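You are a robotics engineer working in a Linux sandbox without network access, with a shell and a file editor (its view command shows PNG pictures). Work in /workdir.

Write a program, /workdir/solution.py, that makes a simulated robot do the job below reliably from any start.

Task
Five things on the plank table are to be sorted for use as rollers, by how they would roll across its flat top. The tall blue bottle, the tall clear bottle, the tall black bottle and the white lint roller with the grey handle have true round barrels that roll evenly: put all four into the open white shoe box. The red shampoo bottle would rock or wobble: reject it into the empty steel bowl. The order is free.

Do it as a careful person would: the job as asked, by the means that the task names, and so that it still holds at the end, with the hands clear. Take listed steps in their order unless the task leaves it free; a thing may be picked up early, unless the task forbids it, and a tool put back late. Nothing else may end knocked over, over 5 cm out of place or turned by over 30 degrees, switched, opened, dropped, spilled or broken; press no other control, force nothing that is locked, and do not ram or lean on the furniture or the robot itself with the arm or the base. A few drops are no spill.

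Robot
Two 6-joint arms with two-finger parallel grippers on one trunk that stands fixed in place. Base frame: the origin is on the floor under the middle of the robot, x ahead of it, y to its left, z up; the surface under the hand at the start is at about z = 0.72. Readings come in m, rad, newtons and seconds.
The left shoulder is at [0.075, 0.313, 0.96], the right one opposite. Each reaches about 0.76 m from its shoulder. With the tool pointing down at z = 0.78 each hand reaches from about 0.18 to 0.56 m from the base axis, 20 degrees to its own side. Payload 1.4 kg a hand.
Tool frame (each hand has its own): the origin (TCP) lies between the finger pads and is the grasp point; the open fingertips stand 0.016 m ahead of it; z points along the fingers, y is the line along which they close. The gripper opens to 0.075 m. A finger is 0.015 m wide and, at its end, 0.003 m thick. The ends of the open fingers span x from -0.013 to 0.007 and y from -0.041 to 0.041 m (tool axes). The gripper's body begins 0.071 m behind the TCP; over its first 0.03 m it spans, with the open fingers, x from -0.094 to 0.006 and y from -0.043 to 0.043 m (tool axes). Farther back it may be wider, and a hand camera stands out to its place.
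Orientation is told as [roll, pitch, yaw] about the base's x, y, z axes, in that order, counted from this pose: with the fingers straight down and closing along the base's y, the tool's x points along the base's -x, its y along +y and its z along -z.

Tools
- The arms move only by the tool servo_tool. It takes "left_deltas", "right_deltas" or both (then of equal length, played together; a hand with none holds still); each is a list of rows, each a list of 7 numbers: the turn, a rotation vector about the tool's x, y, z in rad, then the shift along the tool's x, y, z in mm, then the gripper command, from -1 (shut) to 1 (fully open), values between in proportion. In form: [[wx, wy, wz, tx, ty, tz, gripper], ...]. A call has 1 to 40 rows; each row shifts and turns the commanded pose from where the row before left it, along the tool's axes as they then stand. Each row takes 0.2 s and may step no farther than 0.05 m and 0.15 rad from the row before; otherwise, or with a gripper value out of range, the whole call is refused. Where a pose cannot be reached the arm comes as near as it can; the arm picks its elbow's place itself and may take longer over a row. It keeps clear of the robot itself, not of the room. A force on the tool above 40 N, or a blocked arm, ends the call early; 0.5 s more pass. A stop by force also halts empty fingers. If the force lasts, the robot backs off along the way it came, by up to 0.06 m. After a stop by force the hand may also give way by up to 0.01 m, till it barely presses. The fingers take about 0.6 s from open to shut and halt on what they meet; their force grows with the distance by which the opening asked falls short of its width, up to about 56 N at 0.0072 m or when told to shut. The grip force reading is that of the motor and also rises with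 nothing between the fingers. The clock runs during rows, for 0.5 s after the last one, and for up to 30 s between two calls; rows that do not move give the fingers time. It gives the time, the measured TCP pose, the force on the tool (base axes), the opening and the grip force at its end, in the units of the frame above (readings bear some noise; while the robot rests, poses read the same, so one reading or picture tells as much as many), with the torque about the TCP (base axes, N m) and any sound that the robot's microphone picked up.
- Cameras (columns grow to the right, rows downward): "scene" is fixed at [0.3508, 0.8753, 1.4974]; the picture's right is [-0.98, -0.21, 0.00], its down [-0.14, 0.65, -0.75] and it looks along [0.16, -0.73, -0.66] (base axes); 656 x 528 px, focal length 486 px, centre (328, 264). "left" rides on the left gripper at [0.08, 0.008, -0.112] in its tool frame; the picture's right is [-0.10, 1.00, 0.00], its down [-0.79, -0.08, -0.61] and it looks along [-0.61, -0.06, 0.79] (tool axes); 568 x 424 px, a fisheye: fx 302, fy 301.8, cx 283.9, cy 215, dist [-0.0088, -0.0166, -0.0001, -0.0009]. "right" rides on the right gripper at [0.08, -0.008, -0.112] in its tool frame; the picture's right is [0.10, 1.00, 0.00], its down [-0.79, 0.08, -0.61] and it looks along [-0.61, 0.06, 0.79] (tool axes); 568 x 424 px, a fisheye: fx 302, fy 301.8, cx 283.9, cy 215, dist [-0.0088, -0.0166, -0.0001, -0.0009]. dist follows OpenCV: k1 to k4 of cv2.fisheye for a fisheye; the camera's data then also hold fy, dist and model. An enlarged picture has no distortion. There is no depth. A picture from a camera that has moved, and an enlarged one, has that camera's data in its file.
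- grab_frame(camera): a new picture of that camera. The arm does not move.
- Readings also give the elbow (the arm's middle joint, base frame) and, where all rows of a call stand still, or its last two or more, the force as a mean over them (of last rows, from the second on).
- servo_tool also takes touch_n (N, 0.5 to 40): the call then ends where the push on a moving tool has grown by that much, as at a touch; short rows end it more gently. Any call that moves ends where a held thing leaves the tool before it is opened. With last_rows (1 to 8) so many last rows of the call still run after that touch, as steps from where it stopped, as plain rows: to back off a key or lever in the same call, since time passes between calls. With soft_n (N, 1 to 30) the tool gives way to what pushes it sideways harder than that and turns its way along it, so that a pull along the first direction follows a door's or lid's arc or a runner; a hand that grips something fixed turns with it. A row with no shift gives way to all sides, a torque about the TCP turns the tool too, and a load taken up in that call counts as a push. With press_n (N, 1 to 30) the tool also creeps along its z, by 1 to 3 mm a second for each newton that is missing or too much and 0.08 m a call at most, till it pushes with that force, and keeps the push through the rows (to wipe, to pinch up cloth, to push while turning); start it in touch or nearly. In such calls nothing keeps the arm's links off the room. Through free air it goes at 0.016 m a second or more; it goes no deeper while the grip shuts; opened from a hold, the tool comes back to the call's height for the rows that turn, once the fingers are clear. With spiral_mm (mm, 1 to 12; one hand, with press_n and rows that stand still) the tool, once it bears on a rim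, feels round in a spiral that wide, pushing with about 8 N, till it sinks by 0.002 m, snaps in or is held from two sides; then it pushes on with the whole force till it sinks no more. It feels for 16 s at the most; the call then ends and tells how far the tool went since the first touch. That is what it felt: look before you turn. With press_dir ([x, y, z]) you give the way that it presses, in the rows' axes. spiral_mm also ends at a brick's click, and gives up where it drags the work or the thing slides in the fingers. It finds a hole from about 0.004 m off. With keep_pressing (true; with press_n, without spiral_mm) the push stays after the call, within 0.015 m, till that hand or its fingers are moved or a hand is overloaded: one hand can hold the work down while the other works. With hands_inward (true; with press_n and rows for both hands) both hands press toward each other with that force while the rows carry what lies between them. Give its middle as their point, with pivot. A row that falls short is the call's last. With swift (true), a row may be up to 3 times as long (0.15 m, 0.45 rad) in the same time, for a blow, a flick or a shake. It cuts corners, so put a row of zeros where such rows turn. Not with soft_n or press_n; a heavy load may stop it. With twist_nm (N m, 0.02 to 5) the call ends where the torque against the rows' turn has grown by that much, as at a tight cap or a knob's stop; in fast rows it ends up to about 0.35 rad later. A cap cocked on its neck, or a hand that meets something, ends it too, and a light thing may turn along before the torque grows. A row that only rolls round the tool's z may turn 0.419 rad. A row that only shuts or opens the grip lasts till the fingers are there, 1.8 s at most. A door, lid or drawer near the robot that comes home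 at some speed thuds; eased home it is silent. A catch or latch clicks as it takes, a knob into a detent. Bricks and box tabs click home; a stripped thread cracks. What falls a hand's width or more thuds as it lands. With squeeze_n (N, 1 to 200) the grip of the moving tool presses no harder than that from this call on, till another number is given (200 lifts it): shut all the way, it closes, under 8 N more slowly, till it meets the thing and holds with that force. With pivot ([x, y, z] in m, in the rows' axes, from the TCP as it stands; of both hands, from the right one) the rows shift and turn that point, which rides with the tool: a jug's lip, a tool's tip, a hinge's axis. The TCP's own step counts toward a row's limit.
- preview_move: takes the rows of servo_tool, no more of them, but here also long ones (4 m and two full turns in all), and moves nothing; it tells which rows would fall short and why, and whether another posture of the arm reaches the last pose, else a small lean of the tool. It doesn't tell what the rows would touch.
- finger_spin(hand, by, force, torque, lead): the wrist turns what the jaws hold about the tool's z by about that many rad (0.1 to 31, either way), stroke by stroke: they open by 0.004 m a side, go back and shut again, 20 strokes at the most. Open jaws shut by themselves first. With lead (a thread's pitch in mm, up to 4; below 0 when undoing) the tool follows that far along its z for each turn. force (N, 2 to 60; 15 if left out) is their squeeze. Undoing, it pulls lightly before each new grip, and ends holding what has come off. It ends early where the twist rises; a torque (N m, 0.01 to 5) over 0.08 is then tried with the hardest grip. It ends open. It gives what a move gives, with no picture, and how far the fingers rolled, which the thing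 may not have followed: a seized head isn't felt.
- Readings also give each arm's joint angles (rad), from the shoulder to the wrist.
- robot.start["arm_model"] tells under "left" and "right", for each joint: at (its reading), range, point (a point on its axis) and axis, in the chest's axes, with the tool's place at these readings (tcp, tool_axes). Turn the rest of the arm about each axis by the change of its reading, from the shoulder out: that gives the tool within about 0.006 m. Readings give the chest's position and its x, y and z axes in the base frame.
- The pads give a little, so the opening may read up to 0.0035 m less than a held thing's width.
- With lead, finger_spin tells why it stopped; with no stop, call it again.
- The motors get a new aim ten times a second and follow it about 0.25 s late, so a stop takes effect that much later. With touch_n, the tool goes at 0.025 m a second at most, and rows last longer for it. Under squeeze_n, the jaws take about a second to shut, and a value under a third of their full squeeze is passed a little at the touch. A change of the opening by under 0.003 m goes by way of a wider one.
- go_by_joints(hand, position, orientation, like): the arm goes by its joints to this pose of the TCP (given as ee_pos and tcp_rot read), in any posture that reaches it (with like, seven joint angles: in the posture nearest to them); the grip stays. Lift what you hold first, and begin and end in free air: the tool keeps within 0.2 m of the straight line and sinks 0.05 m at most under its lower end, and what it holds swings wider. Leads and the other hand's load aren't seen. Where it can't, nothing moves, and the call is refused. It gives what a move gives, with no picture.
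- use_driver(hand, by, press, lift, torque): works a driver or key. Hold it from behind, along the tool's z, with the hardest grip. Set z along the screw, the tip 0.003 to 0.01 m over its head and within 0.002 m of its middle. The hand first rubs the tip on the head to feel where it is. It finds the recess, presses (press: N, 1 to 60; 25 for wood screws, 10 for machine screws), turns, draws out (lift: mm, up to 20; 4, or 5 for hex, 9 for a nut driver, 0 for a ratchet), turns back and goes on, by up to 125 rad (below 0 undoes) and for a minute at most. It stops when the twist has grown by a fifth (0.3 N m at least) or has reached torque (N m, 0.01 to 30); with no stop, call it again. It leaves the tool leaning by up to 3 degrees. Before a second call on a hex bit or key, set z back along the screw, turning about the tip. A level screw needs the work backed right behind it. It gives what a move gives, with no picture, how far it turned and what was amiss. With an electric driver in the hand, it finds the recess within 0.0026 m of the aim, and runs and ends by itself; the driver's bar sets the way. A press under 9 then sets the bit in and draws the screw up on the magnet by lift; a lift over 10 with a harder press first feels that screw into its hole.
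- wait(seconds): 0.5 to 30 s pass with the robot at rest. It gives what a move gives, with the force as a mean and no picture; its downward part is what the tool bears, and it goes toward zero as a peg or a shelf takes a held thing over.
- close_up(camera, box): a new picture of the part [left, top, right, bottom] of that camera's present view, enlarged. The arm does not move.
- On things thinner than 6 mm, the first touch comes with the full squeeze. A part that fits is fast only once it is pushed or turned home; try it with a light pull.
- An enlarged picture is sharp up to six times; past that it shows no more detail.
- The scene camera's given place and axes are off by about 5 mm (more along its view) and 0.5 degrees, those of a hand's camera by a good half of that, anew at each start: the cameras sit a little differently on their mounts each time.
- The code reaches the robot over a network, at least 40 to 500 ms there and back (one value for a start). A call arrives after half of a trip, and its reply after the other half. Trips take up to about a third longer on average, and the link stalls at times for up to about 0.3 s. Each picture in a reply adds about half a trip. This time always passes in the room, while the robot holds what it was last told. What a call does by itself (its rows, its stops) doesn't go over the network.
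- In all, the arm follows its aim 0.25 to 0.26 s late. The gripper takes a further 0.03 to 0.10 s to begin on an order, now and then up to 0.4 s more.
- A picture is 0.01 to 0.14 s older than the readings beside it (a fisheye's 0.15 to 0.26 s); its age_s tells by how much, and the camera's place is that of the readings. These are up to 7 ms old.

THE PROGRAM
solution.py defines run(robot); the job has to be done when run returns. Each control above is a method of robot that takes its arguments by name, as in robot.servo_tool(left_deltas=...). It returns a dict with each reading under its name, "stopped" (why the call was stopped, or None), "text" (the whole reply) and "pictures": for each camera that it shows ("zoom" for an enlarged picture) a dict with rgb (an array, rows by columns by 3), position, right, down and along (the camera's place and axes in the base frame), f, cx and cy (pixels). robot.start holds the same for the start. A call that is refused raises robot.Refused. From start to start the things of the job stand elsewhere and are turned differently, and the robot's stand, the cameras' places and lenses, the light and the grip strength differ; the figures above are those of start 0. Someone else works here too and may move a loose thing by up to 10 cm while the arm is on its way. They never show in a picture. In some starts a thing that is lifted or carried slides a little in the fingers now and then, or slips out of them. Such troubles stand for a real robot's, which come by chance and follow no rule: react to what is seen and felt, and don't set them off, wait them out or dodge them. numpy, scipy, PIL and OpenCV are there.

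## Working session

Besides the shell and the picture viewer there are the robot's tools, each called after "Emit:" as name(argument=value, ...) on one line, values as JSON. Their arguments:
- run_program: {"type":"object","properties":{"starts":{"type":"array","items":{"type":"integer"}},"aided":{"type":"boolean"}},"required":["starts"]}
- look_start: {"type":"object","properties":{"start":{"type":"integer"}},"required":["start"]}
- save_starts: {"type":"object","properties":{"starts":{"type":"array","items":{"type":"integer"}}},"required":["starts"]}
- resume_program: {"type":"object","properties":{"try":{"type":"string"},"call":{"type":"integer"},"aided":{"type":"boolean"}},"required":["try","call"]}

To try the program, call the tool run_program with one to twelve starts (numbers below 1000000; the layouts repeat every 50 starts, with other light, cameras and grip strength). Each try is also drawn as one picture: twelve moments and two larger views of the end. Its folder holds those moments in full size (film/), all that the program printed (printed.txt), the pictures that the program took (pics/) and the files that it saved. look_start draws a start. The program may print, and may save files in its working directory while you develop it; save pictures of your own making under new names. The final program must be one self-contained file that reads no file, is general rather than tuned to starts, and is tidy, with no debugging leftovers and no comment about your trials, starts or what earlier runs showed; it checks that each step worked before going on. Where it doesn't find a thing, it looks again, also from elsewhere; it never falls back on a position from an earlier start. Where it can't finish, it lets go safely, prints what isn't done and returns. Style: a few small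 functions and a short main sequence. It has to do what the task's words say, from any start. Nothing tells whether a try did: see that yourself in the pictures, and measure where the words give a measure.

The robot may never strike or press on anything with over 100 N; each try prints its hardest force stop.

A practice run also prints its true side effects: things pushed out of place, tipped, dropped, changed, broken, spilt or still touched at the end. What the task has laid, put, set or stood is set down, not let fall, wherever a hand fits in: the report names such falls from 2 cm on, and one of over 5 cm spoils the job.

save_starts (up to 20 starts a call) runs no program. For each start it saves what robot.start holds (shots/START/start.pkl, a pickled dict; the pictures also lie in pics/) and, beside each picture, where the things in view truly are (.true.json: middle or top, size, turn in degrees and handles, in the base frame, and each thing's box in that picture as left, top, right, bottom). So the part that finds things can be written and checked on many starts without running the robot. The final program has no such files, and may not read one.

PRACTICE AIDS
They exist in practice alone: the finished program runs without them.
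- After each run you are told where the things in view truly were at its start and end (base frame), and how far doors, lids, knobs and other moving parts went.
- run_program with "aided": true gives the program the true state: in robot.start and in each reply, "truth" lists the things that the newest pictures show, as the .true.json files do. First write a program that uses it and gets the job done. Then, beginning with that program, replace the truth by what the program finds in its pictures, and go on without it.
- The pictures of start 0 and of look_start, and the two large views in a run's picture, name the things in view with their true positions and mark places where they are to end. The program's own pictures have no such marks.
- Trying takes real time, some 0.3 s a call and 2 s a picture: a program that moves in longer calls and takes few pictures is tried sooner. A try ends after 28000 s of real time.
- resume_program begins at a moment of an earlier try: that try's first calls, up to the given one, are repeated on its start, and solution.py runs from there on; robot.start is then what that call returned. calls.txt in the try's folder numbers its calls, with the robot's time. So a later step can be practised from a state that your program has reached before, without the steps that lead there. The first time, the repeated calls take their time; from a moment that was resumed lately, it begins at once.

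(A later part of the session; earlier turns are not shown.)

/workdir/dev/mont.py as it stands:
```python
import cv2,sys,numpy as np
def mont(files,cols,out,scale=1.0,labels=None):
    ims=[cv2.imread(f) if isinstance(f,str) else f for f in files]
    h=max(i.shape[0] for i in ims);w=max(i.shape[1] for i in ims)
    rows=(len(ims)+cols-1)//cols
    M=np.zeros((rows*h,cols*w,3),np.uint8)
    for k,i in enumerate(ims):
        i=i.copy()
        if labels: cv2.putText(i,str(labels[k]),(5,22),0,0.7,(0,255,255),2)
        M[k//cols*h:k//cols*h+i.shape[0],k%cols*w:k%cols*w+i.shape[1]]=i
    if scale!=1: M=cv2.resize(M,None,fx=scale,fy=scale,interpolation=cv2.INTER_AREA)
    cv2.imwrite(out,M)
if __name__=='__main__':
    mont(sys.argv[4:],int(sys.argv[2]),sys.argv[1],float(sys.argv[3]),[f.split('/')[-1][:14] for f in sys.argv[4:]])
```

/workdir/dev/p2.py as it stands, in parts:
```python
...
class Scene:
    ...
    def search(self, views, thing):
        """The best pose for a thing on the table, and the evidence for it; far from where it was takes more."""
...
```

```bash
cd /workdir/dev; cat p4.py; cat mk.py; cat wrap.py
```

```text
# ---------------------------------------------------------------- the job

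LOOKOUTS = [(0.28, 0.28, 1.07, -0.57, 0.45), (0.39, 0.17, 1.12, -0.1, 0.65), (0.37, 0.38, 1.07, -0.7, 0.65)]
ROUNDS = 18
SLACK = 0.018  # so much of a command the joints' friction swallows when the arm turns back


def go_to_lookout(scene, number):
    x, y, z, heading, lean = LOOKOUTS[number]
    for arm in scene.arms:
        if arm.lookout != number:
            arm.opening = OPEN
            travel(scene, arm, shift([x, y * arm.side, z]) @ turn(Z, 0.14 + heading * arm.side) @ turn(Y, np.pi - lean))
            arm.lookout = number


def survey(scene, first):
    """Look over the table with the hands clear, from this lookout; from the others too if something is missing."""
    for number in np.roll(range(len(LOOKOUTS)), -first):
        go_to_lookout(scene, number)
        scene.look()
        if len(scene.known()) == len(scene.things):
            break
    scene.find_clutter(scene.views)
    go_to_lookout(scene, 0)


def look_again(scene, needed):
    """Look, and give up the step if something has been moved since it was planned."""
    before = {thing: ends(thing) for thing in scene.known(but=scene.held)}
    scene.look()
    for thing, points in before.items():
        if thing is needed if thing.pose is None else norm(ends(thing) - points).max() > 0.018:
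            raise Setback(f"the {thing.name} is not where it was")


def let_go(scene, arm, opening):
    scene.held = None
    arm.grip(opening)
    arm.glide(shift(SLACK * Z) @ arm.aim @ shift(-BACK * Z))


def reach_for(scene, arm, thing, grip):
    """Bring the open fingers round a thing. Each pass shows the lag to allow for in the next; the first stops short."""
    lag = np.zeros(6)
    for short, tolerance in ((0.6 * BACK, 0), (0, 0.004), (0, 0.005), (0, 0.008)):
        for back in (BACK, short):
            arm.head_for(thing.pose @ grip @ shift(-back * Z), lag)
        lag = arm.lag()
        if tolerance:
            look_again(scene, thing)
        if apart(arm.pose(), thing.pose @ grip) < tolerance:
            return
    raise Setback(f"the {arm.name} hand doesn't get to the {thing.name}")


def take(scene, arm, thing, tool, opening):
    grip, arm.opening = invert(thing.pose) @ tool, opening
    travel(scene, arm, tool @ shift(-BACK * Z))
    look_again(scene, thing)
    try:
        reach_for(scene, arm, thing, grip)
        arm.grip(0)
        if abs(arm.width + 0.002 - 2 * thing.radius(grip[2, 3])) > 0.009:
            raise Setback(f"the fingers missed the {thing.name}")
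    except Setback:
        let_go(scene, arm, opening)
        raise
    scene.hold(arm, thing)
    arm.glide(shift((rise(scene, thing, thing.pose) + SLACK) * Z) @ arm.aim)


def set_down(scene, arm, tool, height):
    """Lower the held thing in stages, each making up for the last one's lag, then in short steps till it bears."""
    def over():
        return arm.pose()[2, 3] - tool()[2, 3]

    for stage, look in ((height - 0.02, False), (0.045, True), (0.016, False)):
        if over() > stage + 0.004 and arm.head_for(shift(stage * Z) @ tool(), arm.lag(), touch_n=20):
            raise Setback(f"the {scene.held.name} has met something")
        if look:
            look_again(scene, scene.vessel(scene.held))
    lag = arm.lag()
    while over() > -0.02 and (arm.lag() - lag)[5] < 0.016:
        before = over()
        arm.glide(shift(-0.006 * Z) @ arm.aim)
        arm.check_hold()
        if before - over() < 0.0025 and over() < 0.014:
            return
    raise Setback(f"the {scene.held.name} doesn't come to rest")


def put(scene, arm, thing, opening, targets):
    """Carry the held thing over the best of the target poses and set it down there."""
    def tool():
        return targets()[0][best] @ spin @ invert(scene.in_hand)

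    scene.look()
    poses, bonus = targets()
    tools, margins = access(scene, scene.room(arm, thing), arm, thing, poses, invert(scene.in_hand)[None], [opening])
    best = merit(margins, bonus).argmax()
    if margins[best, 0] <= TIGHT:
        raise Setback(f"there is no room for the {thing.name}")
    spin, height = invert(poses[best]) @ tools[best, 0] @ scene.in_hand, rise(scene, thing, poses[best])
    hover = shift(height * Z) @ tool()
    travel(scene, arm, hover)
    look_again(scene, scene.vessel(thing))
    if apart(hover, shift(height * Z) @ tool()) > 0.03:
        raise Setback(f"the {thing.name} has shifted in the fingers")
    try:
        set_down(scene, arm, tool, height)
    except Setback:
        arm.glide(shift((hover[2, 3] - arm.pose()[2, 3] + SLACK) * Z) @ arm.aim)
        raise
    pose = targets()[0][best] @ spin
    let_go(scene, arm, opening)
    scene.place(thing, pose)


def move(scene, thing, _, arm, tool, opening, wanted):
    """Take a thing to its vessel, or to a handier pose on the table; failing that, back onto the table."""
    spare = stages_for(scene, thing)
    back = spare, -0.1 * apart(spare, thing.pose) + 0.01 * spare[:, 2, 2]
    try:
        take(scene, arm, thing, tool, opening)
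        for targets in [wanted] * 4 + [lambda: back] * 3:
            try:
                return put(scene, arm, thing, opening, targets)
            except Setback as setback:
                print(setback)
                arm.check_hold()
        arm.glide(shift((TABLE - middle(thing)[2]) * Z) @ arm.aim, touch_n=20)
        let_go(scene, arm, opening)
    finally:
        if scene.held:
            scene.held = thing.pose = None
            scene.look()


def run(robot):
    scene, idle = Scene(robot), 0
    for rounds_left in range(ROUNDS, -1, -1):
        try:
            survey(scene, idle)
            if not scene.undone() or not rounds_left or idle == len(LOOKOUTS):
                break
            plan = choose(scene, scene.undone())
            idle = 0 if plan else idle + 1
            if plan:
                move(scene, *plan)
        except (Setback, robot.Refused) as setback:
            print(setback)
    left = [thing.name for thing in scene.undone()]
    print("Not done: " + ", ".join(left) if left else "All five things are sorted.")
import sys
from build import build
src=build()
if 'clean' not in sys.argv: src+=open('/workdir/dev/wrap.py').read()
for f in sys.argv[1:]:
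    if f.endswith('.py'): src+=open(f).read()
open('/workdir/solution.py','w').write(src)


# ================================================================ DEV LOGGING
import pickle, time, sys, copy
_NAMES={'blue bottle':'empty blue bottle','black bottle':'empty black bottle','clear bottle':'empty clear bottle','steel bowl':'bright steel rinse bowl'}
_LOG={'n':0,'truth':{}}
def _state(sc):
    return dict(poses={t.name:None if t.pose is None else t.pose.copy() for t in sc.things},
        mounts={m.name:{k:copy.deepcopy(v) for k,v in vars(m).items() if k!='robot'} for m in sc.mounts},
        held=sc.held and sc.held.name,holder=sc.holder and sc.holder.name,in_hand=sc.in_hand,clutter=sc.clutter,table=sc.table,cov=sc.cov.copy(),
        last={t.name:v for t,v in sc.last_seen.items()})
class _Robot:
    def __init__(s,r): s.r=r; s.start=r.start; s.Refused=r.Refused; s.t=0; s.pics={}
    def __getattr__(s,k):
        def call(**kw):
            out=getattr(s.r,k)(**kw); s.t=out.get('t',s.t)
            for o in out.get('truth') or []: _LOG['truth'][o['name']]=o
            s.pics.update(out.get('pictures') or {})
            if k=='servo_tool':
                h='left' if 'left_deltas' in kw else 'right'
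                _LOG.setdefault('calls',[]).append((out['t'],h,len(kw[h+'_deltas']),kw.get('touch_n'),out[h+'_ee_pos'],out[h+'_gripper_width'],out[h+'_wrist_force'],out['stopped'],out['text']))
                if 'out of reach' in out['text']: _say('REACH',[l for l in out['text'].split('\n') if 'out of reach' in l][0][:250])
                if out['stopped'] and 'as much as was asked' not in out['stopped']: _say('STOP',out['stopped'])
            return out
        return call
def _say(*a):
    with open('dev.txt','a') as f: print('%5.1f'%_LOG['robot'].t,*a,file=f)
_look=Scene.look
def _look2(sc):
    before=_state(sc);_LOG['truth']={};t0=time.process_time();_look(sc);n=_LOG['n'];_LOG['n']+=1
    tag=sys._getframe(1).f_code.co_name
    if tag=='look_again': tag=sys._getframe(2).f_code.co_name
    pickle.dump(dict(tag=tag,before=before,after=_state(sc),pics=dict(sc.robot.pics),truth=_LOG['truth']),open('look%02d.pkl'%n,'wb'))
    out=[]
    for t in sc.things:
        o=_LOG['truth'].get(_NAMES.get(t.name,t.name))
        if t.pose is None: out.append(t.name[:3]+' ---');continue
        sc.cover(sc.views,[t]);sh,m=tally(sc.views,t,t.pose,.003)
        e='%d,%d,%d'%tuple((middle(t)-o['centre'])*1000) if o else '%d,%d,%d'%tuple(middle(t)*1000)
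        out.append('%s %s %.1f/%d'%(t.name[:3],e,sh,100*m/max(sh,1e-6)))
    _say('L%02d'%n,tag[:6],'%.0fs'%(time.process_time()-t0),'|'.join(out))
Scene.look=_look2
_move=move
def move(sc,thing,m,arm,tool,opening,stages):
    g=invert(thing.pose)@tool;_LOG['mv']=_LOG.get('mv',0)+1
    if _LOG['mv']>11: raise _Abort()
    _say('MOVE',thing.name,arm.name,'merit %.0f'%(m*1000),'h %.3f'%g[2,3],'gamma %.0f'%np.degrees(np.arctan2(-g[2,2],-g[2,0])),'staged' if len(stages()[0]) not in (9,44) else '')
    return _move(sc,thing,m,arm,tool,opening,stages)
_reach_for=reach_for
def reach_for(sc,arm,thing,grip):
    _reach_for(sc,arm,thing,grip);g=thing.pose@grip
    _say('GRASP off',(1000*(invert(g)@arm.pose())[:3,3]).round(1),'rot %.0f'%(1000*norm(twist_between(g,arm.pose())[:3])))
_follow=Arm.follow
def _follow2(arm,way,**k):
    f=sys._getframe(1)
    if f.f_code.co_name=='travel':
        m=f.f_locals['margins'](f.f_locals['bends'])*1000
        if m[3:-3].min()<20: _say('TRAVEL',f.f_back.f_code.co_name,arm.name[0],' '.join('%d'%x for x in m[[0,2,4,7,10,13,16,19,22,25,27]]),'min %d'%m.min())
    return _follow(arm,way,**k)
Arm.follow=_follow2
_let_go=let_go
def let_go(sc,arm,opening):
    if sc.held: P=arm.pose()@sc.in_hand;_say('RELEASE',sc.held.name,'at',(P[:3,3]*1000).round(),'tilt %.1f'%np.degrees(np.arccos(P[2,2])),'w',arm.width)
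    return _let_go(sc,arm,opening)
_init=Setback.__init__
def _init2(s,*a):
    _say('SETBACK',*a);_init(s,*a);_LOG['sb']=_LOG.get('sb',0)+1
    if _LOG['sb']>9: raise _Abort()
class _Abort(BaseException): pass
Setback.__init__=_init2
_run=run
def run(robot):
    _LOG['robot']=_Robot(robot);t0=time.time()
    pickle.dump(robot.start,open('start.pkl','wb'))
    try: _run(_LOG['robot'])
    except _Abort: print('DEV ABORT')
    finally:
        pickle.dump(_LOG.get('calls'),open('calls.pkl','wb'));_say('END real %.0fs cpu %.0fs'%(time.time()-t0,time.process_time()))
```

```bash
cd /workdir/dev; cat ../runs/013_start19/dev.txt | tail -60; cat show.py; cat lg.py; cat t23.py
```

```text
144.5 L10 put 6s blu -12,10,1 0.9/92|red -4,10,0 2.1/71|ste -3,10,0 1.6/85|sho -10,10,0 1.1/79|bla -9,8,1 2.0/82|lin -9,11,0 1.0/58|cle -10,8,1 1.2/77
158.4 L11 put 2s blu -12,10,1 0.8/91|red -4,9,0 1.6/66|ste -3,10,0 1.5/86|sho -10,10,0 1.0/79|bla -9,7,1 1.2/80|lin -8,11,0 1.1/58|cle -5,10,-1 2.0/73
170.9 L12 set_do 2s blu -12,10,1 0.8/91|red -4,10,0 1.6/66|ste -4,10,0 1.5/86|sho -11,10,0 1.0/77|bla -9,8,1 1.3/78|lin -8,11,0 1.1/59|cle -10,10,-2 1.5/74
182.6 RELEASE clear bottle at [637.   3. 719.] tilt 0.4 w 0.0298
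192.4 L13 survey 2s blu -10,11,1 1.8/94|red -6,10,0 2.4/72|ste -4,10,0 2.2/86|sho -9,11,0 1.4/77|bla -7,9,1 2.2/83|lin -9,11,0 2.1/68|cle -8,11,0 1.6/76
192.4 MOVE black bottle left merit 17 h 0.207 gamma 25 
206.6 L14 take 2s blu -11,11,1 0.8/91|red -6,9,0 2.4/75|ste -5,9,0 2.3/84|sho -10,10,0 1.3/80|bla -10,7,1 1.9/79|lin -10,12,0 1.1/59|cle -10,10,0 1.7/75
215.9 L15 reach_ 5s blu -12,11,1 0.8/91|red -7,9,0 2.4/74|ste -6,9,0 2.2/84|sho -12,10,0 1.2/78|bla -11,7,1 1.6/80|lin -10,12,0 1.1/57|cle -11,10,0 1.7/78
225.4 L16 reach_ 5s blu -12,10,1 0.8/91|red -7,9,0 2.4/74|ste -6,9,0 2.2/84|sho -12,10,0 1.2/79|bla -11,7,1 1.6/75|lin -10,12,0 1.1/57|cle -11,10,0 1.7/80
225.4 GRASP off [-2.6 -0.8 -2.2] rot 4
234.6 L17 put 2s blu -13,10,1 0.8/90|red -6,9,0 2.4/74|ste -5,9,0 2.3/84|sho -12,9,0 1.1/80|bla -9,7,0 1.7/81|lin -10,12,0 1.0/60|cle -11,10,0 1.7/70
245.9 L18 put 2s blu -13,10,1 0.8/90|red -7,9,0 1.6/67|ste -6,9,0 1.5/86|sho -13,9,0 1.0/82|bla -7,13,-3 2.1/72|lin -10,12,0 1.1/58|cle -12,9,0 1.2/77
256.7 L19 set_do 2s blu -14,10,1 0.8/90|red -8,10,0 1.6/67|ste -7,10,0 1.5/85|sho -13,10,0 1.1/81|bla -13,11,0 1.6/78|lin -10,13,0 1.1/59|cle -12,11,0 1.5/73
273.3 RELEASE black bottle at [644.  81. 720.] tilt 3.1 w 0.03
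281.6 L20 survey 2s blu -13,12,1 1.8/94|red -9,10,0 2.4/73|ste -7,10,0 2.3/85|sho -12,11,0 1.4/76|bla -11,11,0 1.6/59|lin -12,13,0 2.1/68|cle -12,11,0 1.6/75
281.6 MOVE blue bottle left merit 15 h 0.227 gamma 10 
289.5 L21 take 2s blu -16,12,1 1.3/88|red -10,10,0 2.3/75|ste -8,10,0 2.1/82|sho -13,12,0 1.3/79|bla -14,11,0 1.0/61|lin -13,13,0 1.1/60|cle -13,12,0 1.4/73
298.1 L22 reach_ 2s blu -17,11,1 1.2/91|red -10,10,0 2.1/73|ste -9,10,0 1.9/83|sho -14,12,0 1.2/79|bla -15,11,0 1.0/65|lin -13,14,0 1.1/58|cle -14,11,0 1.2/79
304.4 L23 reach_ 2s blu -17,11,1 1.2/90|red -10,10,0 2.1/72|ste -9,11,0 1.9/82|sho -14,12,0 1.3/78|bla -15,11,0 1.0/68|lin -13,14,0 1.1/57|cle -15,11,0 1.2/80
304.4 GRASP off [-0.9  0.6  0.3] rot 9
310.5 L24 put 2s blu -16,12,2 1.0/91|red -10,10,0 2.2/73|ste -8,10,0 1.8/86|sho -14,12,0 1.1/78|bla -15,11,0 1.0/69|lin -12,14,0 1.1/59|cle -15,11,0 1.2/79
320.6 L25 put 2s blu -11,13,0 1.8/85|red -10,10,0 1.6/67|ste -9,10,0 1.5/85|sho -14,11,0 1.0/80|bla -15,10,0 1.0/66|lin -11,14,0 1.1/58|cle -15,11,0 1.2/78
332.8 L26 set_do 2s blu -16,13,4 1.3/88|red -10,10,0 1.6/67|ste -9,10,0 1.5/84|sho -14,11,0 1.0/79|bla -14,11,0 1.3/71|lin -12,14,0 1.1/58|cle -14,11,0 1.3/75
343.6 RELEASE blue bottle at [698. 152. 727.] tilt 1.2 w 0.03
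352.2 L27 survey 2s blu -16,12,0 1.8/87|red -11,10,0 2.4/73|ste -10,10,0 2.3/85|sho -13,11,0 1.4/78|bla -14,12,0 1.7/69|lin -13,12,0 2.1/67|cle -14,11,0 1.8/76
352.2 MOVE lint roller left merit 20 h 0.176 gamma 40 
363.2 L28 take 2s blu -17,12,0 1.0/90|red -11,10,0 1.6/68|ste -10,10,0 1.5/84|sho -15,11,0 1.0/78|bla -17,11,0 1.0/68|lin -33,18,0 2.1/66|cle -15,11,0 1.2/79
363.2 SETBACK the lint roller is not where it was
373.4 L29 survey 2s blu -17,12,0 1.8/85|red -12,10,0 2.4/73|ste -11,10,0 2.4/86|sho -15,11,0 1.4/78|bla -15,12,0 1.7/69|lin -15,11,0 2.1/68|cle -15,11,0 1.8/76
373.4 MOVE lint roller left merit 18 h 0.176 gamma 40 
384.5 L30 take 2s blu -18,12,0 1.0/90|red -12,10,0 1.6/67|ste -11,10,0 1.5/85|sho -16,11,0 1.0/78|bla -17,11,0 1.0/68|lin -34,18,0 2.1/67|cle -16,11,0 1.2/79
384.5 SETBACK the lint roller is not where it was
394.6 L31 survey 2s blu -18,12,0 1.8/86|red -13,10,0 2.4/72|ste -11,10,0 2.4/86|sho -15,11,0 1.4/78|bla -16,12,0 1.7/70|lin -16,11,0 2.1/67|cle -16,11,0 1.8/77
394.6 MOVE lint roller left merit 18 h 0.176 gamma 40 
405.6 L32 take 2s blu -19,12,0 1.0/90|red -12,10,0 1.6/67|ste -11,10,0 1.5/85|sho -16,11,0 1.0/77|bla -18,11,0 1.0/70|lin -34,18,0 2.1/69|cle -17,11,0 1.2/79
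405.6 SETBACK the lint roller is not where it was
415.7 L33 survey 2s blu -18,12,0 1.8/86|red -13,10,0 2.4/73|ste -12,10,0 2.4/87|sho -16,11,0 1.4/77|bla -16,12,0 1.7/69|lin -16,11,0 2.1/67|cle -16,11,0 1.8/77
415.7 MOVE lint roller left merit 18 h 0.176 gamma 40 
426.6 L34 take 2s blu -19,12,0 1.0/89|red -13,10,0 1.6/68|ste -12,10,0 1.5/86|sho -17,11,0 1.0/77|bla -19,11,0 1.0/70|lin -34,18,0 2.0/67|cle -17,11,0 1.2/80
426.6 SETBACK the lint roller is not where it was
436.8 L35 survey 2s blu -19,12,0 1.8/87|red -13,10,0 2.4/73|ste -12,10,0 2.4/87|sho -16,11,0 1.4/77|bla -17,12,0 1.7/68|lin -17,11,0 2.1/69|cle -17,11,0 1.8/77
436.8 MOVE lint roller left merit 18 h 0.176 gamma 40 
447.8 L36 take 2s blu -20,13,0 1.0/90|red -13,10,0 1.6/67|ste -12,10,0 1.5/86|sho -17,11,0 1.0/78|bla -19,11,0 1.0/71|lin -34,18,0 2.1/68|cle -18,11,0 1.2/80
447.8 SETBACK the lint roller is not where it was
458.0 L37 survey 2s blu -19,13,0 1.8/86|red -14,10,0 2.4/73|ste -13,10,0 2.4/87|sho -17,11,0 1.4/79|bla -18,12,0 1.7/70|lin -18,11,0 2.1/69|cle -18,11,0 1.8/77
458.0 MOVE lint roller left merit 20 h 0.176 gamma 40 
469.0 L38 take 2s blu -20,13,0 1.0/90|red -14,10,0 1.6/68|ste -13,10,0 1.5/86|sho -18,11,0 1.0/78|bla -19,11,0 1.0/70|lin -34,17,0 2.1/69|cle -18,11,0 1.2/79
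469.0 SETBACK the lint roller is not where it was
479.3 L39 survey 2s blu -20,13,0 1.8/85|red -14,10,0 2.4/72|ste -13,10,0 2.4/87|sho -17,11,0 1.4/78|bla -18,12,0 1.8/69|lin -18,11,0 2.1/68|cle -18,11,0 1.8/76
479.3 MOVE lint roller left merit 20 h 0.176 gamma 40 
490.4 L40 take 2s blu -21,13,0 1.0/89|red -14,10,0 1.6/67|ste -13,10,0 1.5/86|sho -18,11,0 1.0/79|bla -19,12,0 1.0/68|lin -34,17,0 2.0/69|cle -19,11,0 1.2/79
499.4 L41 reach_ 2s blu -21,12,0 1.0/90|red -14,10,0 1.6/68|ste -13,10,0 1.5/86|sho -18,11,0 1.0/78|bla -19,11,0 1.0/68|lin -35,15,0 1.8/69|cle -19,11,0 1.2/79
505.4 L42 reach_ 2s blu -22,12,0 1.0/90|red -14,10,0 1.6/67|ste -13,10,0 1.5/86|sho -19,11,0 1.0/77|bla -20,11,0 1.0/68|lin -34,14,0 1.8/71|cle -20,11,0 1.2/80
505.4 GRASP off [ 0.6 -3.  -3.2] rot 10
511.1 L43 put 2s blu -22,12,0 1.0/91|red -14,10,0 1.6/68|ste -13,10,0 1.5/86|sho -19,11,0 1.0/78|bla -20,11,0 1.0/68|lin -32,13,-2 1.4/71|cle -20,10,0 1.2/80
525.3 L44 put 2s blu -21,11,0 1.0/88|red -13,9,0 1.6/67|ste -13,9,0 1.5/86|sho -18,11,0 1.1/79|bla -18,11,0 1.5/71|lin -21,10,0 2.0/58|cle -17,11,0 1.6/80
535.4 L45 set_do 2s blu -20,11,0 1.2/80|red -13,9,0 1.6/67|ste -12,9,0 1.5/86|sho -17,11,0 1.1/77|bla -18,10,0 1.8/77|lin -23,11,2 1.5/58|cle -17,10,0 1.8/74
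550.3 RELEASE lint roller at [636. 174. 724.] tilt 2.3 w 0.0295
557.8 L46 survey 2s blu -19,12,0 1.5/82|red -14,9,0 2.4/72|ste -13,9,0 2.3/87|sho -17,11,0 1.4/76|bla -18,11,0 1.8/69|lin -18,12,0 1.5/62|cle -17,11,0 1.8/77
557.8 END real 869s cpu 181s
from util import *
import sol as S
# show.py out zoom RUN:N:cam[:thing] ...   cam in s,l,r,h(holder); crop round thing if given
ims=[];z=float(sys.argv[1])
for a in sys.argv[3:]:
    run,n,cams,*th=a.split(':');R='/workdir/runs/'+run
    start=pickle.load(open(R+'/start.pkl','rb'));d=pickle.load(open(R+'/look%02d.pkl'%int(n),'rb'))
    sc=restore(S,start,d['after'])
    for c in cams:
        m=sc.holder if c=='h' else sc.mounts['slr'.index(c)]
        v=S.View(d['pics'][m.name],m);zz=z*(2 if th and m is sc.mounts[0] else 1);im=overlay(S,sc,v,zz)
        if th:
            t=[t for t in sc.things if t.name.startswith(th[0])][0]
            u,w=np.clip(v.pixels(S.apply(S.invert(v.camera()),S.middle(t)[None]))[0],0,v.size)*zz;u,w=int(u),int(w)
            im=cv2.copyMakeBorder(im,230,230,230,230,0)[w:w+460,u:u+460].copy()
        cv2.putText(im,a[4:]+' '+c,(4,14),0,.5,(255,255,0),1);ims.append(im)
mont(ims,int(sys.argv[2]),'m1.png',1)
import sys,re
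# lg.py RUN t0 t1 things
keep=sys.argv[4].split(',')
for l in open(f'/workdir/runs/{sys.argv[1]}/dev.txt'):
    l=l.rstrip();t=float(l.split()[0])
    if float(sys.argv[2])<=t<=float(sys.argv[3]):
        m=re.match(r'(\s*\S+ L\d+ \S+) \S+ (.*)',l)
        print(m.group(1)+' '+'|'.join(p for p in m.group(2).split('|') if p[:3] in keep) if m else l[:130])
from util import *
import sol as S
R='/workdir/runs/'+sys.argv[1];start=pickle.load(open(R+'/start.pkl','rb'))
for n in eval(sys.argv[2]):
    d=pickle.load(open(R+'/look%02d.pkl'%n,'rb'));sc=restore(S,start,d['before'])
    sc.take_in([S.View(d['pics'][m.name],m) for m in sc.mounts]);print(n,report(S,sc,d['truth']))
```

```bash
cd /workdir/dev; for s in 1 13 16 18 24 25 28; do echo == $s; grep -v " L[0-9]\|GRASP" ../runs/013_start$s/dev.txt; done
```

```text
== 1
  0.0 TRAVEL go_to_lookout l 3 5 7 10 13 16 19 22 25 28 30 min 3
 10.5 MOVE red shampoo bottle right merit 23 h 0.138 gamma 40 
 93.5 RELEASE red shampoo bottle at [ 566. -360.  726.] tilt 1.1 w 0.0282
101.3 MOVE clear bottle left merit 17 h 0.187 gamma 10 
185.3 RELEASE clear bottle at [685.  -2. 723.] tilt 1.3 w 0.0302
197.2 MOVE black bottle left merit 18 h 0.207 gamma 10 
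271.6 RELEASE black bottle at [681.  84. 723.] tilt 1.2 w 0.0299
282.2 MOVE blue bottle left merit 12 h 0.227 gamma 10 
345.7 RELEASE blue bottle at [658. -66. 723.] tilt 1.2 w 0.0299
355.4 MOVE lint roller left merit 17 h 0.068 gamma 155 staged
366.5 SETBACK the lint roller is not where it was
376.7 MOVE lint roller left merit 14 h 0.067 gamma 140 staged
444.0 RELEASE lint roller at [630. 504. 745.] tilt 91.1 w 0.0509
453.8 MOVE lint roller left merit 16 h 0.175 gamma 25 
529.4 RELEASE lint roller at [643. 151. 723.] tilt 1.6 w 0.0299
538.1 END real 832s cpu 142s
== 13
  0.0 TRAVEL go_to_lookout l 0 2 4 8 11 15 18 21 25 28 30 min 0
 10.6 MOVE red shampoo bottle right merit 23 h 0.138 gamma 55 
 90.6 RELEASE red shampoo bottle at [ 534. -398.  722.] tilt 0.8 w 0.0281
 98.2 MOVE black bottle right merit 23 h 0.207 gamma 25 
187.7 RELEASE black bottle at [651. -29. 722.] tilt 2.4 w 0.0298
196.5 MOVE clear bottle right merit 21 h 0.187 gamma 10 
261.8 RELEASE clear bottle at [643.  76. 722.] tilt 0.7 w 0.0295
272.2 MOVE blue bottle left merit 16 h 0.227 gamma 10 
332.8 RELEASE blue bottle at [713. 131. 723.] tilt 1.0 w 0.0305
343.1 MOVE lint roller left merit 16 h 0.062 gamma 10 staged
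398.3 RELEASE lint roller at [508. 188. 747.] tilt 90.3 w 0.0508
408.4 MOVE lint roller left merit 19 h 0.175 gamma 25 
476.1 RELEASE lint roller at [621. 132. 724.] tilt 1.3 w 0.0294
484.5 END real 788s cpu 139s
== 16
  0.0 TRAVEL go_to_lookout l 1 3 5 8 12 15 18 22 25 28 30 min 1
  8.9 MOVE red shampoo bottle right merit 23 h 0.138 gamma 40 
 87.2 RELEASE red shampoo bottle at [ 512. -441.  725.] tilt 0.9 w 0.0283
 94.2 MOVE clear bottle right merit 23 h 0.187 gamma 25 
177.2 RELEASE clear bottle at [636. -29. 722.] tilt 1.5 w 0.0302
186.7 MOVE black bottle left merit 22 h 0.207 gamma 25 
258.8 RELEASE black bottle at [642.  45. 723.] tilt 1.1 w 0.0296
267.7 MOVE blue bottle left merit 20 h 0.227 gamma 25 
327.5 RELEASE blue bottle at [645. 128. 725.] tilt 0.6 w 0.0298
335.1 MOVE lint roller left merit 20 h 0.175 gamma 25 
390.4 RELEASE lint roller at [576. -44. 725.] tilt 0.4 w 0.0293
398.9 END real 716s cpu 155s
== 18
  0.0 TRAVEL go_to_lookout l 3 5 7 10 13 16 19 22 25 28 30 min 3
 10.1 MOVE red shampoo bottle right merit 24 h 0.138 gamma 55 
 87.8 RELEASE red shampoo bottle at [ 505. -409.  724.] tilt 0.5 w 0.0284
 95.0 MOVE clear bottle left merit 20 h 0.187 gamma 25 
170.0 RELEASE clear bottle at [684. 137. 722.] tilt 1.4 w 0.0302
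179.0 MOVE black bottle right merit 21 h 0.207 gamma 10 
255.8 RELEASE black bottle at [652. -27. 722.] tilt 1.5 w 0.0302
265.0 MOVE blue bottle left merit 20 h 0.227 gamma 10 
330.8 RELEASE blue bottle at [683.  51. 722.] tilt 0.9 w 0.0306
339.9 MOVE lint roller left merit 12 h 0.175 gamma 25 
415.4 RELEASE lint roller at [616. 138. 723.] tilt 1.1 w 0.0292
423.6 END real 710s cpu 126s
== 24
  0.0 TRAVEL go_to_lookout l 3 5 7 10 13 16 19 22 25 28 30 min 3
 10.7 MOVE red shampoo bottle right merit 24 h 0.138 gamma 55 
 81.7 RELEASE red shampoo bottle at [ 525. -368.  724.] tilt 0.5 w 0.0281
 89.3 MOVE clear bottle left merit 21 h 0.187 gamma 25 
163.8 RELEASE clear bottle at [657.  85. 723.] tilt 1.3 w 0.0303
173.0 MOVE black bottle left merit 18 h 0.207 gamma 25 
237.3 RELEASE black bottle at [687. 171. 723.] tilt 1.2 w 0.0303
245.5 MOVE blue bottle left merit 15 h 0.227 gamma 25 
303.2 RELEASE blue bottle at [634.  20. 723.] tilt 2.7 w 0.0303
311.5 MOVE lint roller left merit 9 h 0.062 gamma -20 staged
361.6 RELEASE lint roller at [495. 282. 744.] tilt 89.8 w 0.0507
371.6 MOVE lint roller left merit 17 h 0.175 gamma 10 
428.1 RELEASE lint roller at [622. 173. 718.] tilt 0.9 w 0.0296
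436.5 END real 721s cpu 132s
== 25
  0.0 TRAVEL go_to_lookout l 0 2 4 8 11 14 18 21 25 28 30 min 0
  9.6 MOVE red shampoo bottle right merit 24 h 0.138 gamma 55 
 84.9 RELEASE red shampoo bottle at [ 555. -412.  724.] tilt 0.9 w 0.0281
 92.3 MOVE clear bottle right merit 13 h 0.187 gamma 10 
162.5 RELEASE clear bottle at [697. -52. 724.] tilt 0.9 w 0.0302
171.6 MOVE black bottle left merit 17 h 0.207 gamma 10 
239.2 RELEASE black bottle at [678.   3. 722.] tilt 0.9 w 0.0302
250.5 MOVE blue bottle left merit 21 h 0.227 gamma 10 
321.2 RELEASE blue bottle at [714.  84. 722.] tilt 1.0 w 0.0302
330.1 MOVE lint roller left merit 16 h 0.181 gamma 170 staged
384.1 RELEASE lint roller at [621. 436. 746.] tilt 90.4 w 0.0292
393.4 MOVE lint roller left merit 17 h 0.175 gamma 25 
452.5 RELEASE lint roller at [686. 154. 724.] tilt 1.3 w 0.0295
460.8 END real 765s cpu 150s
== 28
  0.0 TRAVEL go_to_lookout l 2 4 6 10 13 16 19 22 25 28 30 min 2
  9.7 MOVE red shampoo bottle right merit 24 h 0.138 gamma 55 
 70.2 STOP stopped in row 5 (right hand): the held thing left the tool; the commanded pose is now the measured one
 70.2 SETBACK stopped in row 5 (right hand): the held thing left the tool; the commanded pose is now the measured one
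 79.6 MOVE red shampoo bottle right merit 24 h 0.138 gamma 55 
151.6 RELEASE red shampoo bottle at [ 597. -393.  724.] tilt 1.2 w 0.028
160.0 MOVE clear bottle left merit 15 h 0.187 gamma 25 
244.5 RELEASE clear bottle at [671.  94. 723.] tilt 1.2 w 0.0305
254.3 MOVE black bottle right merit 19 h 0.207 gamma 10 
330.7 RELEASE black bottle at [669.  17. 723.] tilt 1.1 w 0.0297
340.6 MOVE blue bottle left merit 19 h 0.227 gamma 10 
407.1 RELEASE blue bottle at [732. 159. 725.] tilt 0.8 w 0.0305
417.8 MOVE lint roller left merit 18 h 0.067 gamma 140 staged
480.6 RELEASE lint roller at [659. 371. 746.] tilt 90.5 w 0.0508
490.4 MOVE lint roller left merit 18 h 0.175 gamma 25 
569.7 RELEASE lint roller at [671. 182. 724.] tilt 1.3 w 0.0295
578.7 END real 834s cpu 141s
```

```bash
cd /workdir/dev; OMP_NUM_THREADS=1 python3 show.py 1.5 3 013_start19:27:slr:lint 013_start19:28:slr:lint; head -12 ../runs/013_start19/dev.txt
```

```text
  0.0 TRAVEL go_to_lookout l 8 10 11 14 16 19 21 24 26 29 30 min 8
  9.7 L00 survey 36s blu -4,3,1 1.8/93|red -4,2,1 1.7/86|ste -2,2,0 2.5/93|sho -3,1,0 1.3/81|bla -4,2,1 2.1/85|lin -3,2,0 2.1/68|cle -5,3,1 1.6/85
  9.7 MOVE red shampoo bottle right merit 24 h 0.137 gamma 25 
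 45.5 L01 take 3s blu -3,5,1 2.1/93|red 0,4,1 1.4/84|ste 1,5,0 1.7/91|sho -1,3,0 1.2/78|bla -1,4,1 1.8/85|lin -2,3,0 2.2/66|cle -3,4,1 1.6/81
 55.3 L02 reach_ 3s blu -3,5,1 1.5/93|red 0,5,1 1.3/81|ste 2,6,0 1.5/87|sho -1,3,0 1.2/74|bla 0,4,1 1.7/84|lin -3,4,0 2.0/69|cle -2,5,1 1.1/88
 55.3 GRASP off [-2.8  1.3  0.7] rot 11
 62.0 L03 put 3s blu -3,5,1 2.0/94|red 0,4,1 1.4/76|ste 3,6,0 1.5/91|sho -1,3,0 1.1/81|bla 0,5,1 1.8/87|lin -3,4,0 2.0/68|cle -2,5,1 1.2/87
 70.5 L04 put 2s blu -3,4,1 1.5/93|red 0,2,1 1.9/87|ste 2,5,0 1.5/82|sho -1,3,0 1.2/80|bla -1,4,1 1.1/89|lin -4,3,0 2.0/69|cle -3,4,1 1.1/87
 77.9 L05 set_do 2s blu -4,4,1 1.5/93|red 0,1,2 2.0/81|ste 1,4,0 1.6/84|sho -2,3,0 1.2/78|bla -2,4,1 1.1/88|lin -4,3,0 2.0/68|cle -3,4,1 1.1/87
 88.4 RELEASE red shampoo bottle at [ 503. -361.  725.] tilt 0.5 w 0.0278
 95.8 L06 survey 3s blu -3,4,1 1.8/93|red 0,4,0 2.4/71|ste 1,5,0 2.2/87|sho -2,3,0 1.4/74|bla -1,4,1 2.1/84|lin -4,3,0 2.2/70|cle -2,4,1 1.5/87
 95.8 MOVE clear bottle left merit 23 h 0.187 gamma 10 
```

View /workdir/dev/m1.png

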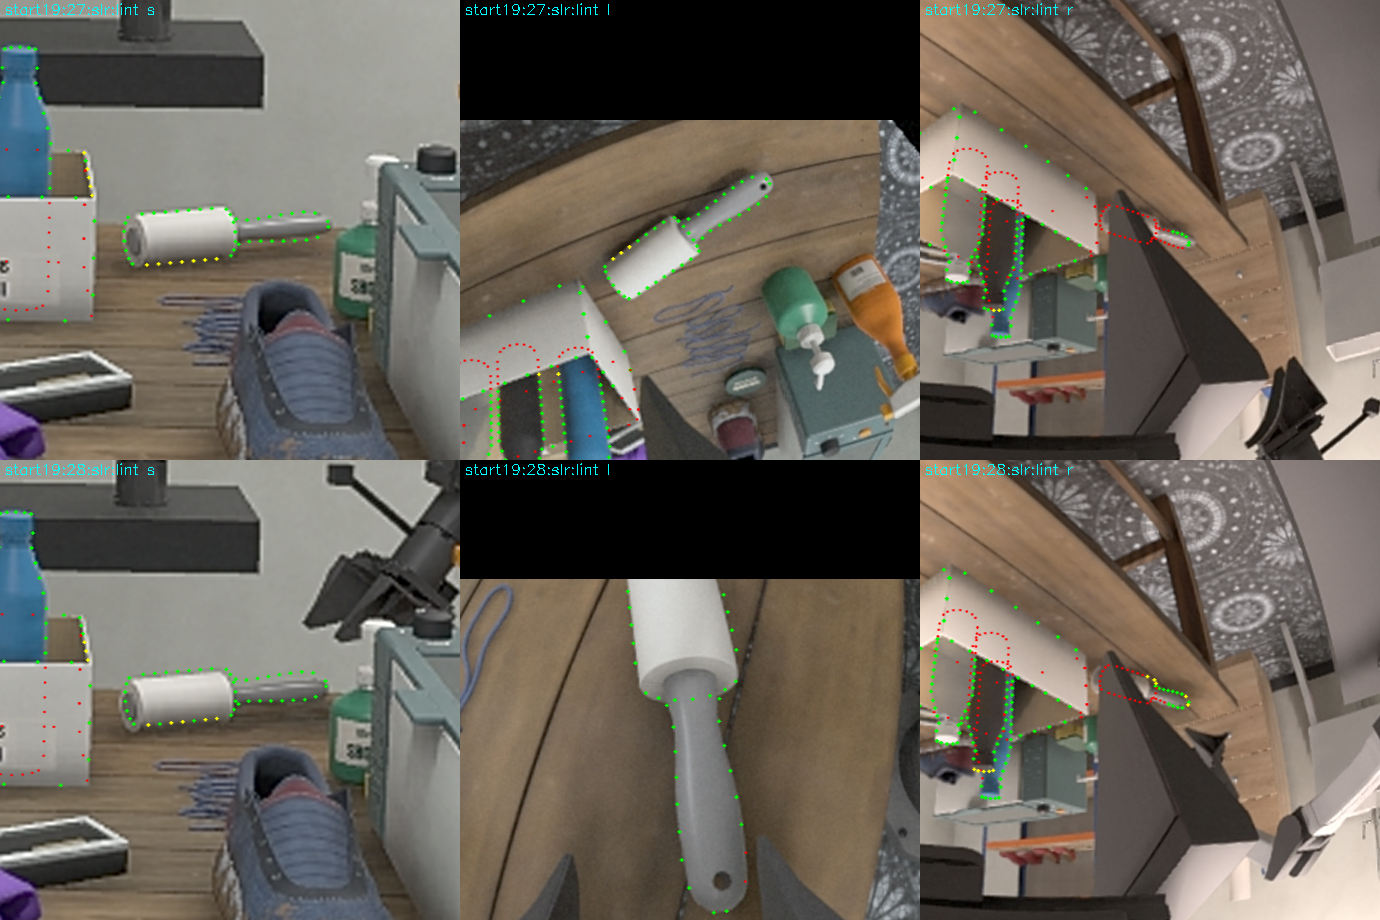

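```bash
cd /workdir/dev; cat util.py; cat t24.py; cat > dr.py <<'E'
from util import *
import glob,re
for R in sorted(glob.glob('/workdir/runs/01[23]_*')):
    out=[]
    L=[l for l in open(R+'/dev.txt') if re.search(r' L\d+ survey',l)]
    for l in L:
        m=re.search(r'sho (-?\d+),(-?\d+)',l); m2=re.search(r'ste (-?\d+),(-?\d+)',l)
        out.append('%s,%s'%m.groups())
    print(R[-11:],' '.join(out))
E
python3 dr.py
```

```text
import sys,json,pickle,time
sys.path.insert(0,'/workdir/dev');sys.path.insert(0,'/workdir')
import numpy as np,cv2
np.set_printoptions(suppress=True,linewidth=220)
from mont import mont
NAMES={'blue bottle':'empty blue bottle','black bottle':'empty black bottle','clear bottle':'empty clear bottle','steel bowl':'bright steel rinse bowl'}
def truth_of(s):
    T={}
    for c in('scene','left','right'):
        for o in json.load(open(f'/workdir/shots/{s}/pics/000_{c}.true.json'))['things']: T[o['name']]=o
    return T
class Fake:
    def __init__(s,d): s.start=d
def overlay(S,sc,view,z=1):
    im=(255*(view.rgb[...,::-1]/255.)**.7).astype(np.uint8);im=cv2.resize(im,None,fx=z,fy=z,interpolation=cv2.INTER_CUBIC)
    sc.cover([view],sc.known())
    for t in sc.known():
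        _,px,n,far,shown,tint=view.trace(t,S.invert(view.camera())@t.pose)
        for (u,v),s,c in zip(px,shown,tint):
            if abs(u)<2000 and abs(v)<2000: cv2.circle(im,(int(((u+.5)*z-.5)*16),int(((v+.5)*z-.5)*16)),20 if s else 10,((0,255,0) if c>.5 else (0,255,255)) if s else (0,0,255),-1,cv2.LINE_AA,4)
    return im
def true_pose(S,t,o):
    c=np.array(o['centre']);y=np.radians(o['yaw'])
    if t.name=='lint roller': return S.resting(t,np.array([c[0],c[1],y+np.pi,np.pi/2]))
    return S.shift([c[0],c[1],.72])@S.turn(S.Z,y if t.name=='shoe box' else 0.)
def restore(S,start,st,only_readings=False):
    import copy
    sc=S.Scene(Fake(start));by={t.name:t for t in sc.things}
    for m in sc.mounts:
        for k,v in st['mounts'][m.name].items():
            if not only_readings or k in('reading','width','aim','opening'): setattr(m,k,copy.deepcopy(v))
    if not only_readings:
        for t in sc.things:
            t.pose=st['poses'][t.name]
        sc.held=by.get(st['held']);sc.holder={a.name:a for a in sc.arms}.get(st['holder']);sc.in_hand=st['in_hand'];sc.clutter=st['clutter'];sc.table=st['table'];sc.cov=st['cov'].copy();sc.last_seen={by[k]:v for k,v in st['last'].items()}
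    return sc
def report(S,sc,T):
    out=[];sc.cover(sc.views,sc.known())
    for t in sc.things:
        o=T.get(NAMES.get(t.name,t.name))
        if t.pose is None: out.append(t.name[:3]+' ---');continue
        sh,m=S.tally(sc.views,t,t.pose,.003)
        e='%d,%d'%tuple((S.middle(t)-o['centre'])[:2]*1000) if o else '?'
        out.append('%s %s %.1f/%d'%(t.name[:3],e,sh,100*m/max(sh,1e-6)))
    return '|'.join(out)
def surveys():
    import glob
    out=[]
    for f in sorted(glob.glob('/workdir/runs/*/survey.pkl')):
        start,data=pickle.load(open(f,'rb'));s=int(f.split('start')[1].split('/')[0])
        out.append((s,start,data,truth_of(s%50)))
    for f in sorted(glob.glob('/workdir/runs/*/look00.pkl')):
        s=int(f.split('start')[1].split('/')[0])
        if s not in [o[0] for o in out] and s%50<30: out.append((s,pickle.load(open(f.replace('look00','start'),'rb')),[pickle.load(open(f,'rb'))],truth_of(s%50)))
    return out
from util import *
import sol as S,glob,collections
D=collections.defaultdict(list)
for R in sorted(glob.glob('/workdir/runs/%s*'%sys.argv[1])):
    start=pickle.load(open(R+'/start.pkl','rb'));prev={};big=[]
    for f in sorted(glob.glob(R+'/look*.pkl'),key=lambda f:int(f.split('look')[1][:-4]))[1:45]:
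        d=pickle.load(open(f,'rb'));a=restore(S,start,d['before']);b=restore(S,start,d['after'])
        if d['tag']=='survey' or a.box.pose is None or b.box.pose is None: continue
        g=b.box.pose[:3,3]-a.box.pose[:3,3]
        for x,y in zip(a.arms,b.arms):
            if x.lookout is not None: continue
            e=(y.pose()[:3,3]-x.pose()[:3,3]-g)*1000;D[d['tag']].append(e)
            if np.linalg.norm(e)>7: big.append('L%s %s %s'%(f[-6:-4],d['tag'][:3],e.round().astype(int).tolist()))
    print(R[-8:],' '.join(big))
for k,v in D.items(): print(k,len(v),np.mean(v,0).round(1),np.std(v,0).round(1),np.abs(v).max(0).round())
/012_start0 -1,-3 -2,-2 -3,-2 -2,-2 -3,-3 -4,-3 -4,-3 -3,-1 -3,0 -1,4
012_start11 -2,-1 -5,-1 -5,-1 -5,-1 -7,0 -10,1 -9,1
/012_start2 1,0 -3,0 -2,0 -2,1 -3,0 -4,0 -5,0 -6,0 -6,0 -7,1 -6,0
012_start25 -1,0 -3,-1 -3,-1 5,-8 9,-9 13,-10 15,-10 17,-10 18,-10 19,-9 20,-9 21,-9 21,-9 22,-9 22,-8 22,-8 22,-8 23,-8 23,-7
/012_start4 -6,-2 -8,-2 -6,-1 -5,-1 -4,-2 -6,-2 -6,-1
/012_start8 -1,-1 7,2 -1,11 -3,12 -4,12 -11,13 -11,13
/013_start1 3,-2 7,-1 1,5 0,6 0,5 0,6 -1,6 -1,7
013_start13 -1,1 -8,-2 -7,-1 -7,-1 -1,-6 0,-9 1,-9
013_start16 6,-2 2,-2 1,-3 8,-9 11,-10 11,-10
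013_start18 0,0 -3,-2 0,0 0,-1 0,-1 0,-1
013_start19 -3,1 -2,3 -9,11 -12,11 -13,11 -15,11 -15,11 -16,11 -16,11 -17,11 -17,11 -17,11
013_start24 -3,-1 2,0 3,2 3,2 4,3 3,3 5,2
013_start25 0,0 -3,-1 -4,-1 6,-9 9,-10 12,-11 14,-11
013_start28 -1,-2 -7,-4 -8,-3 -2,-9 -1,-7 0,-9 0,-10 2,-10
```

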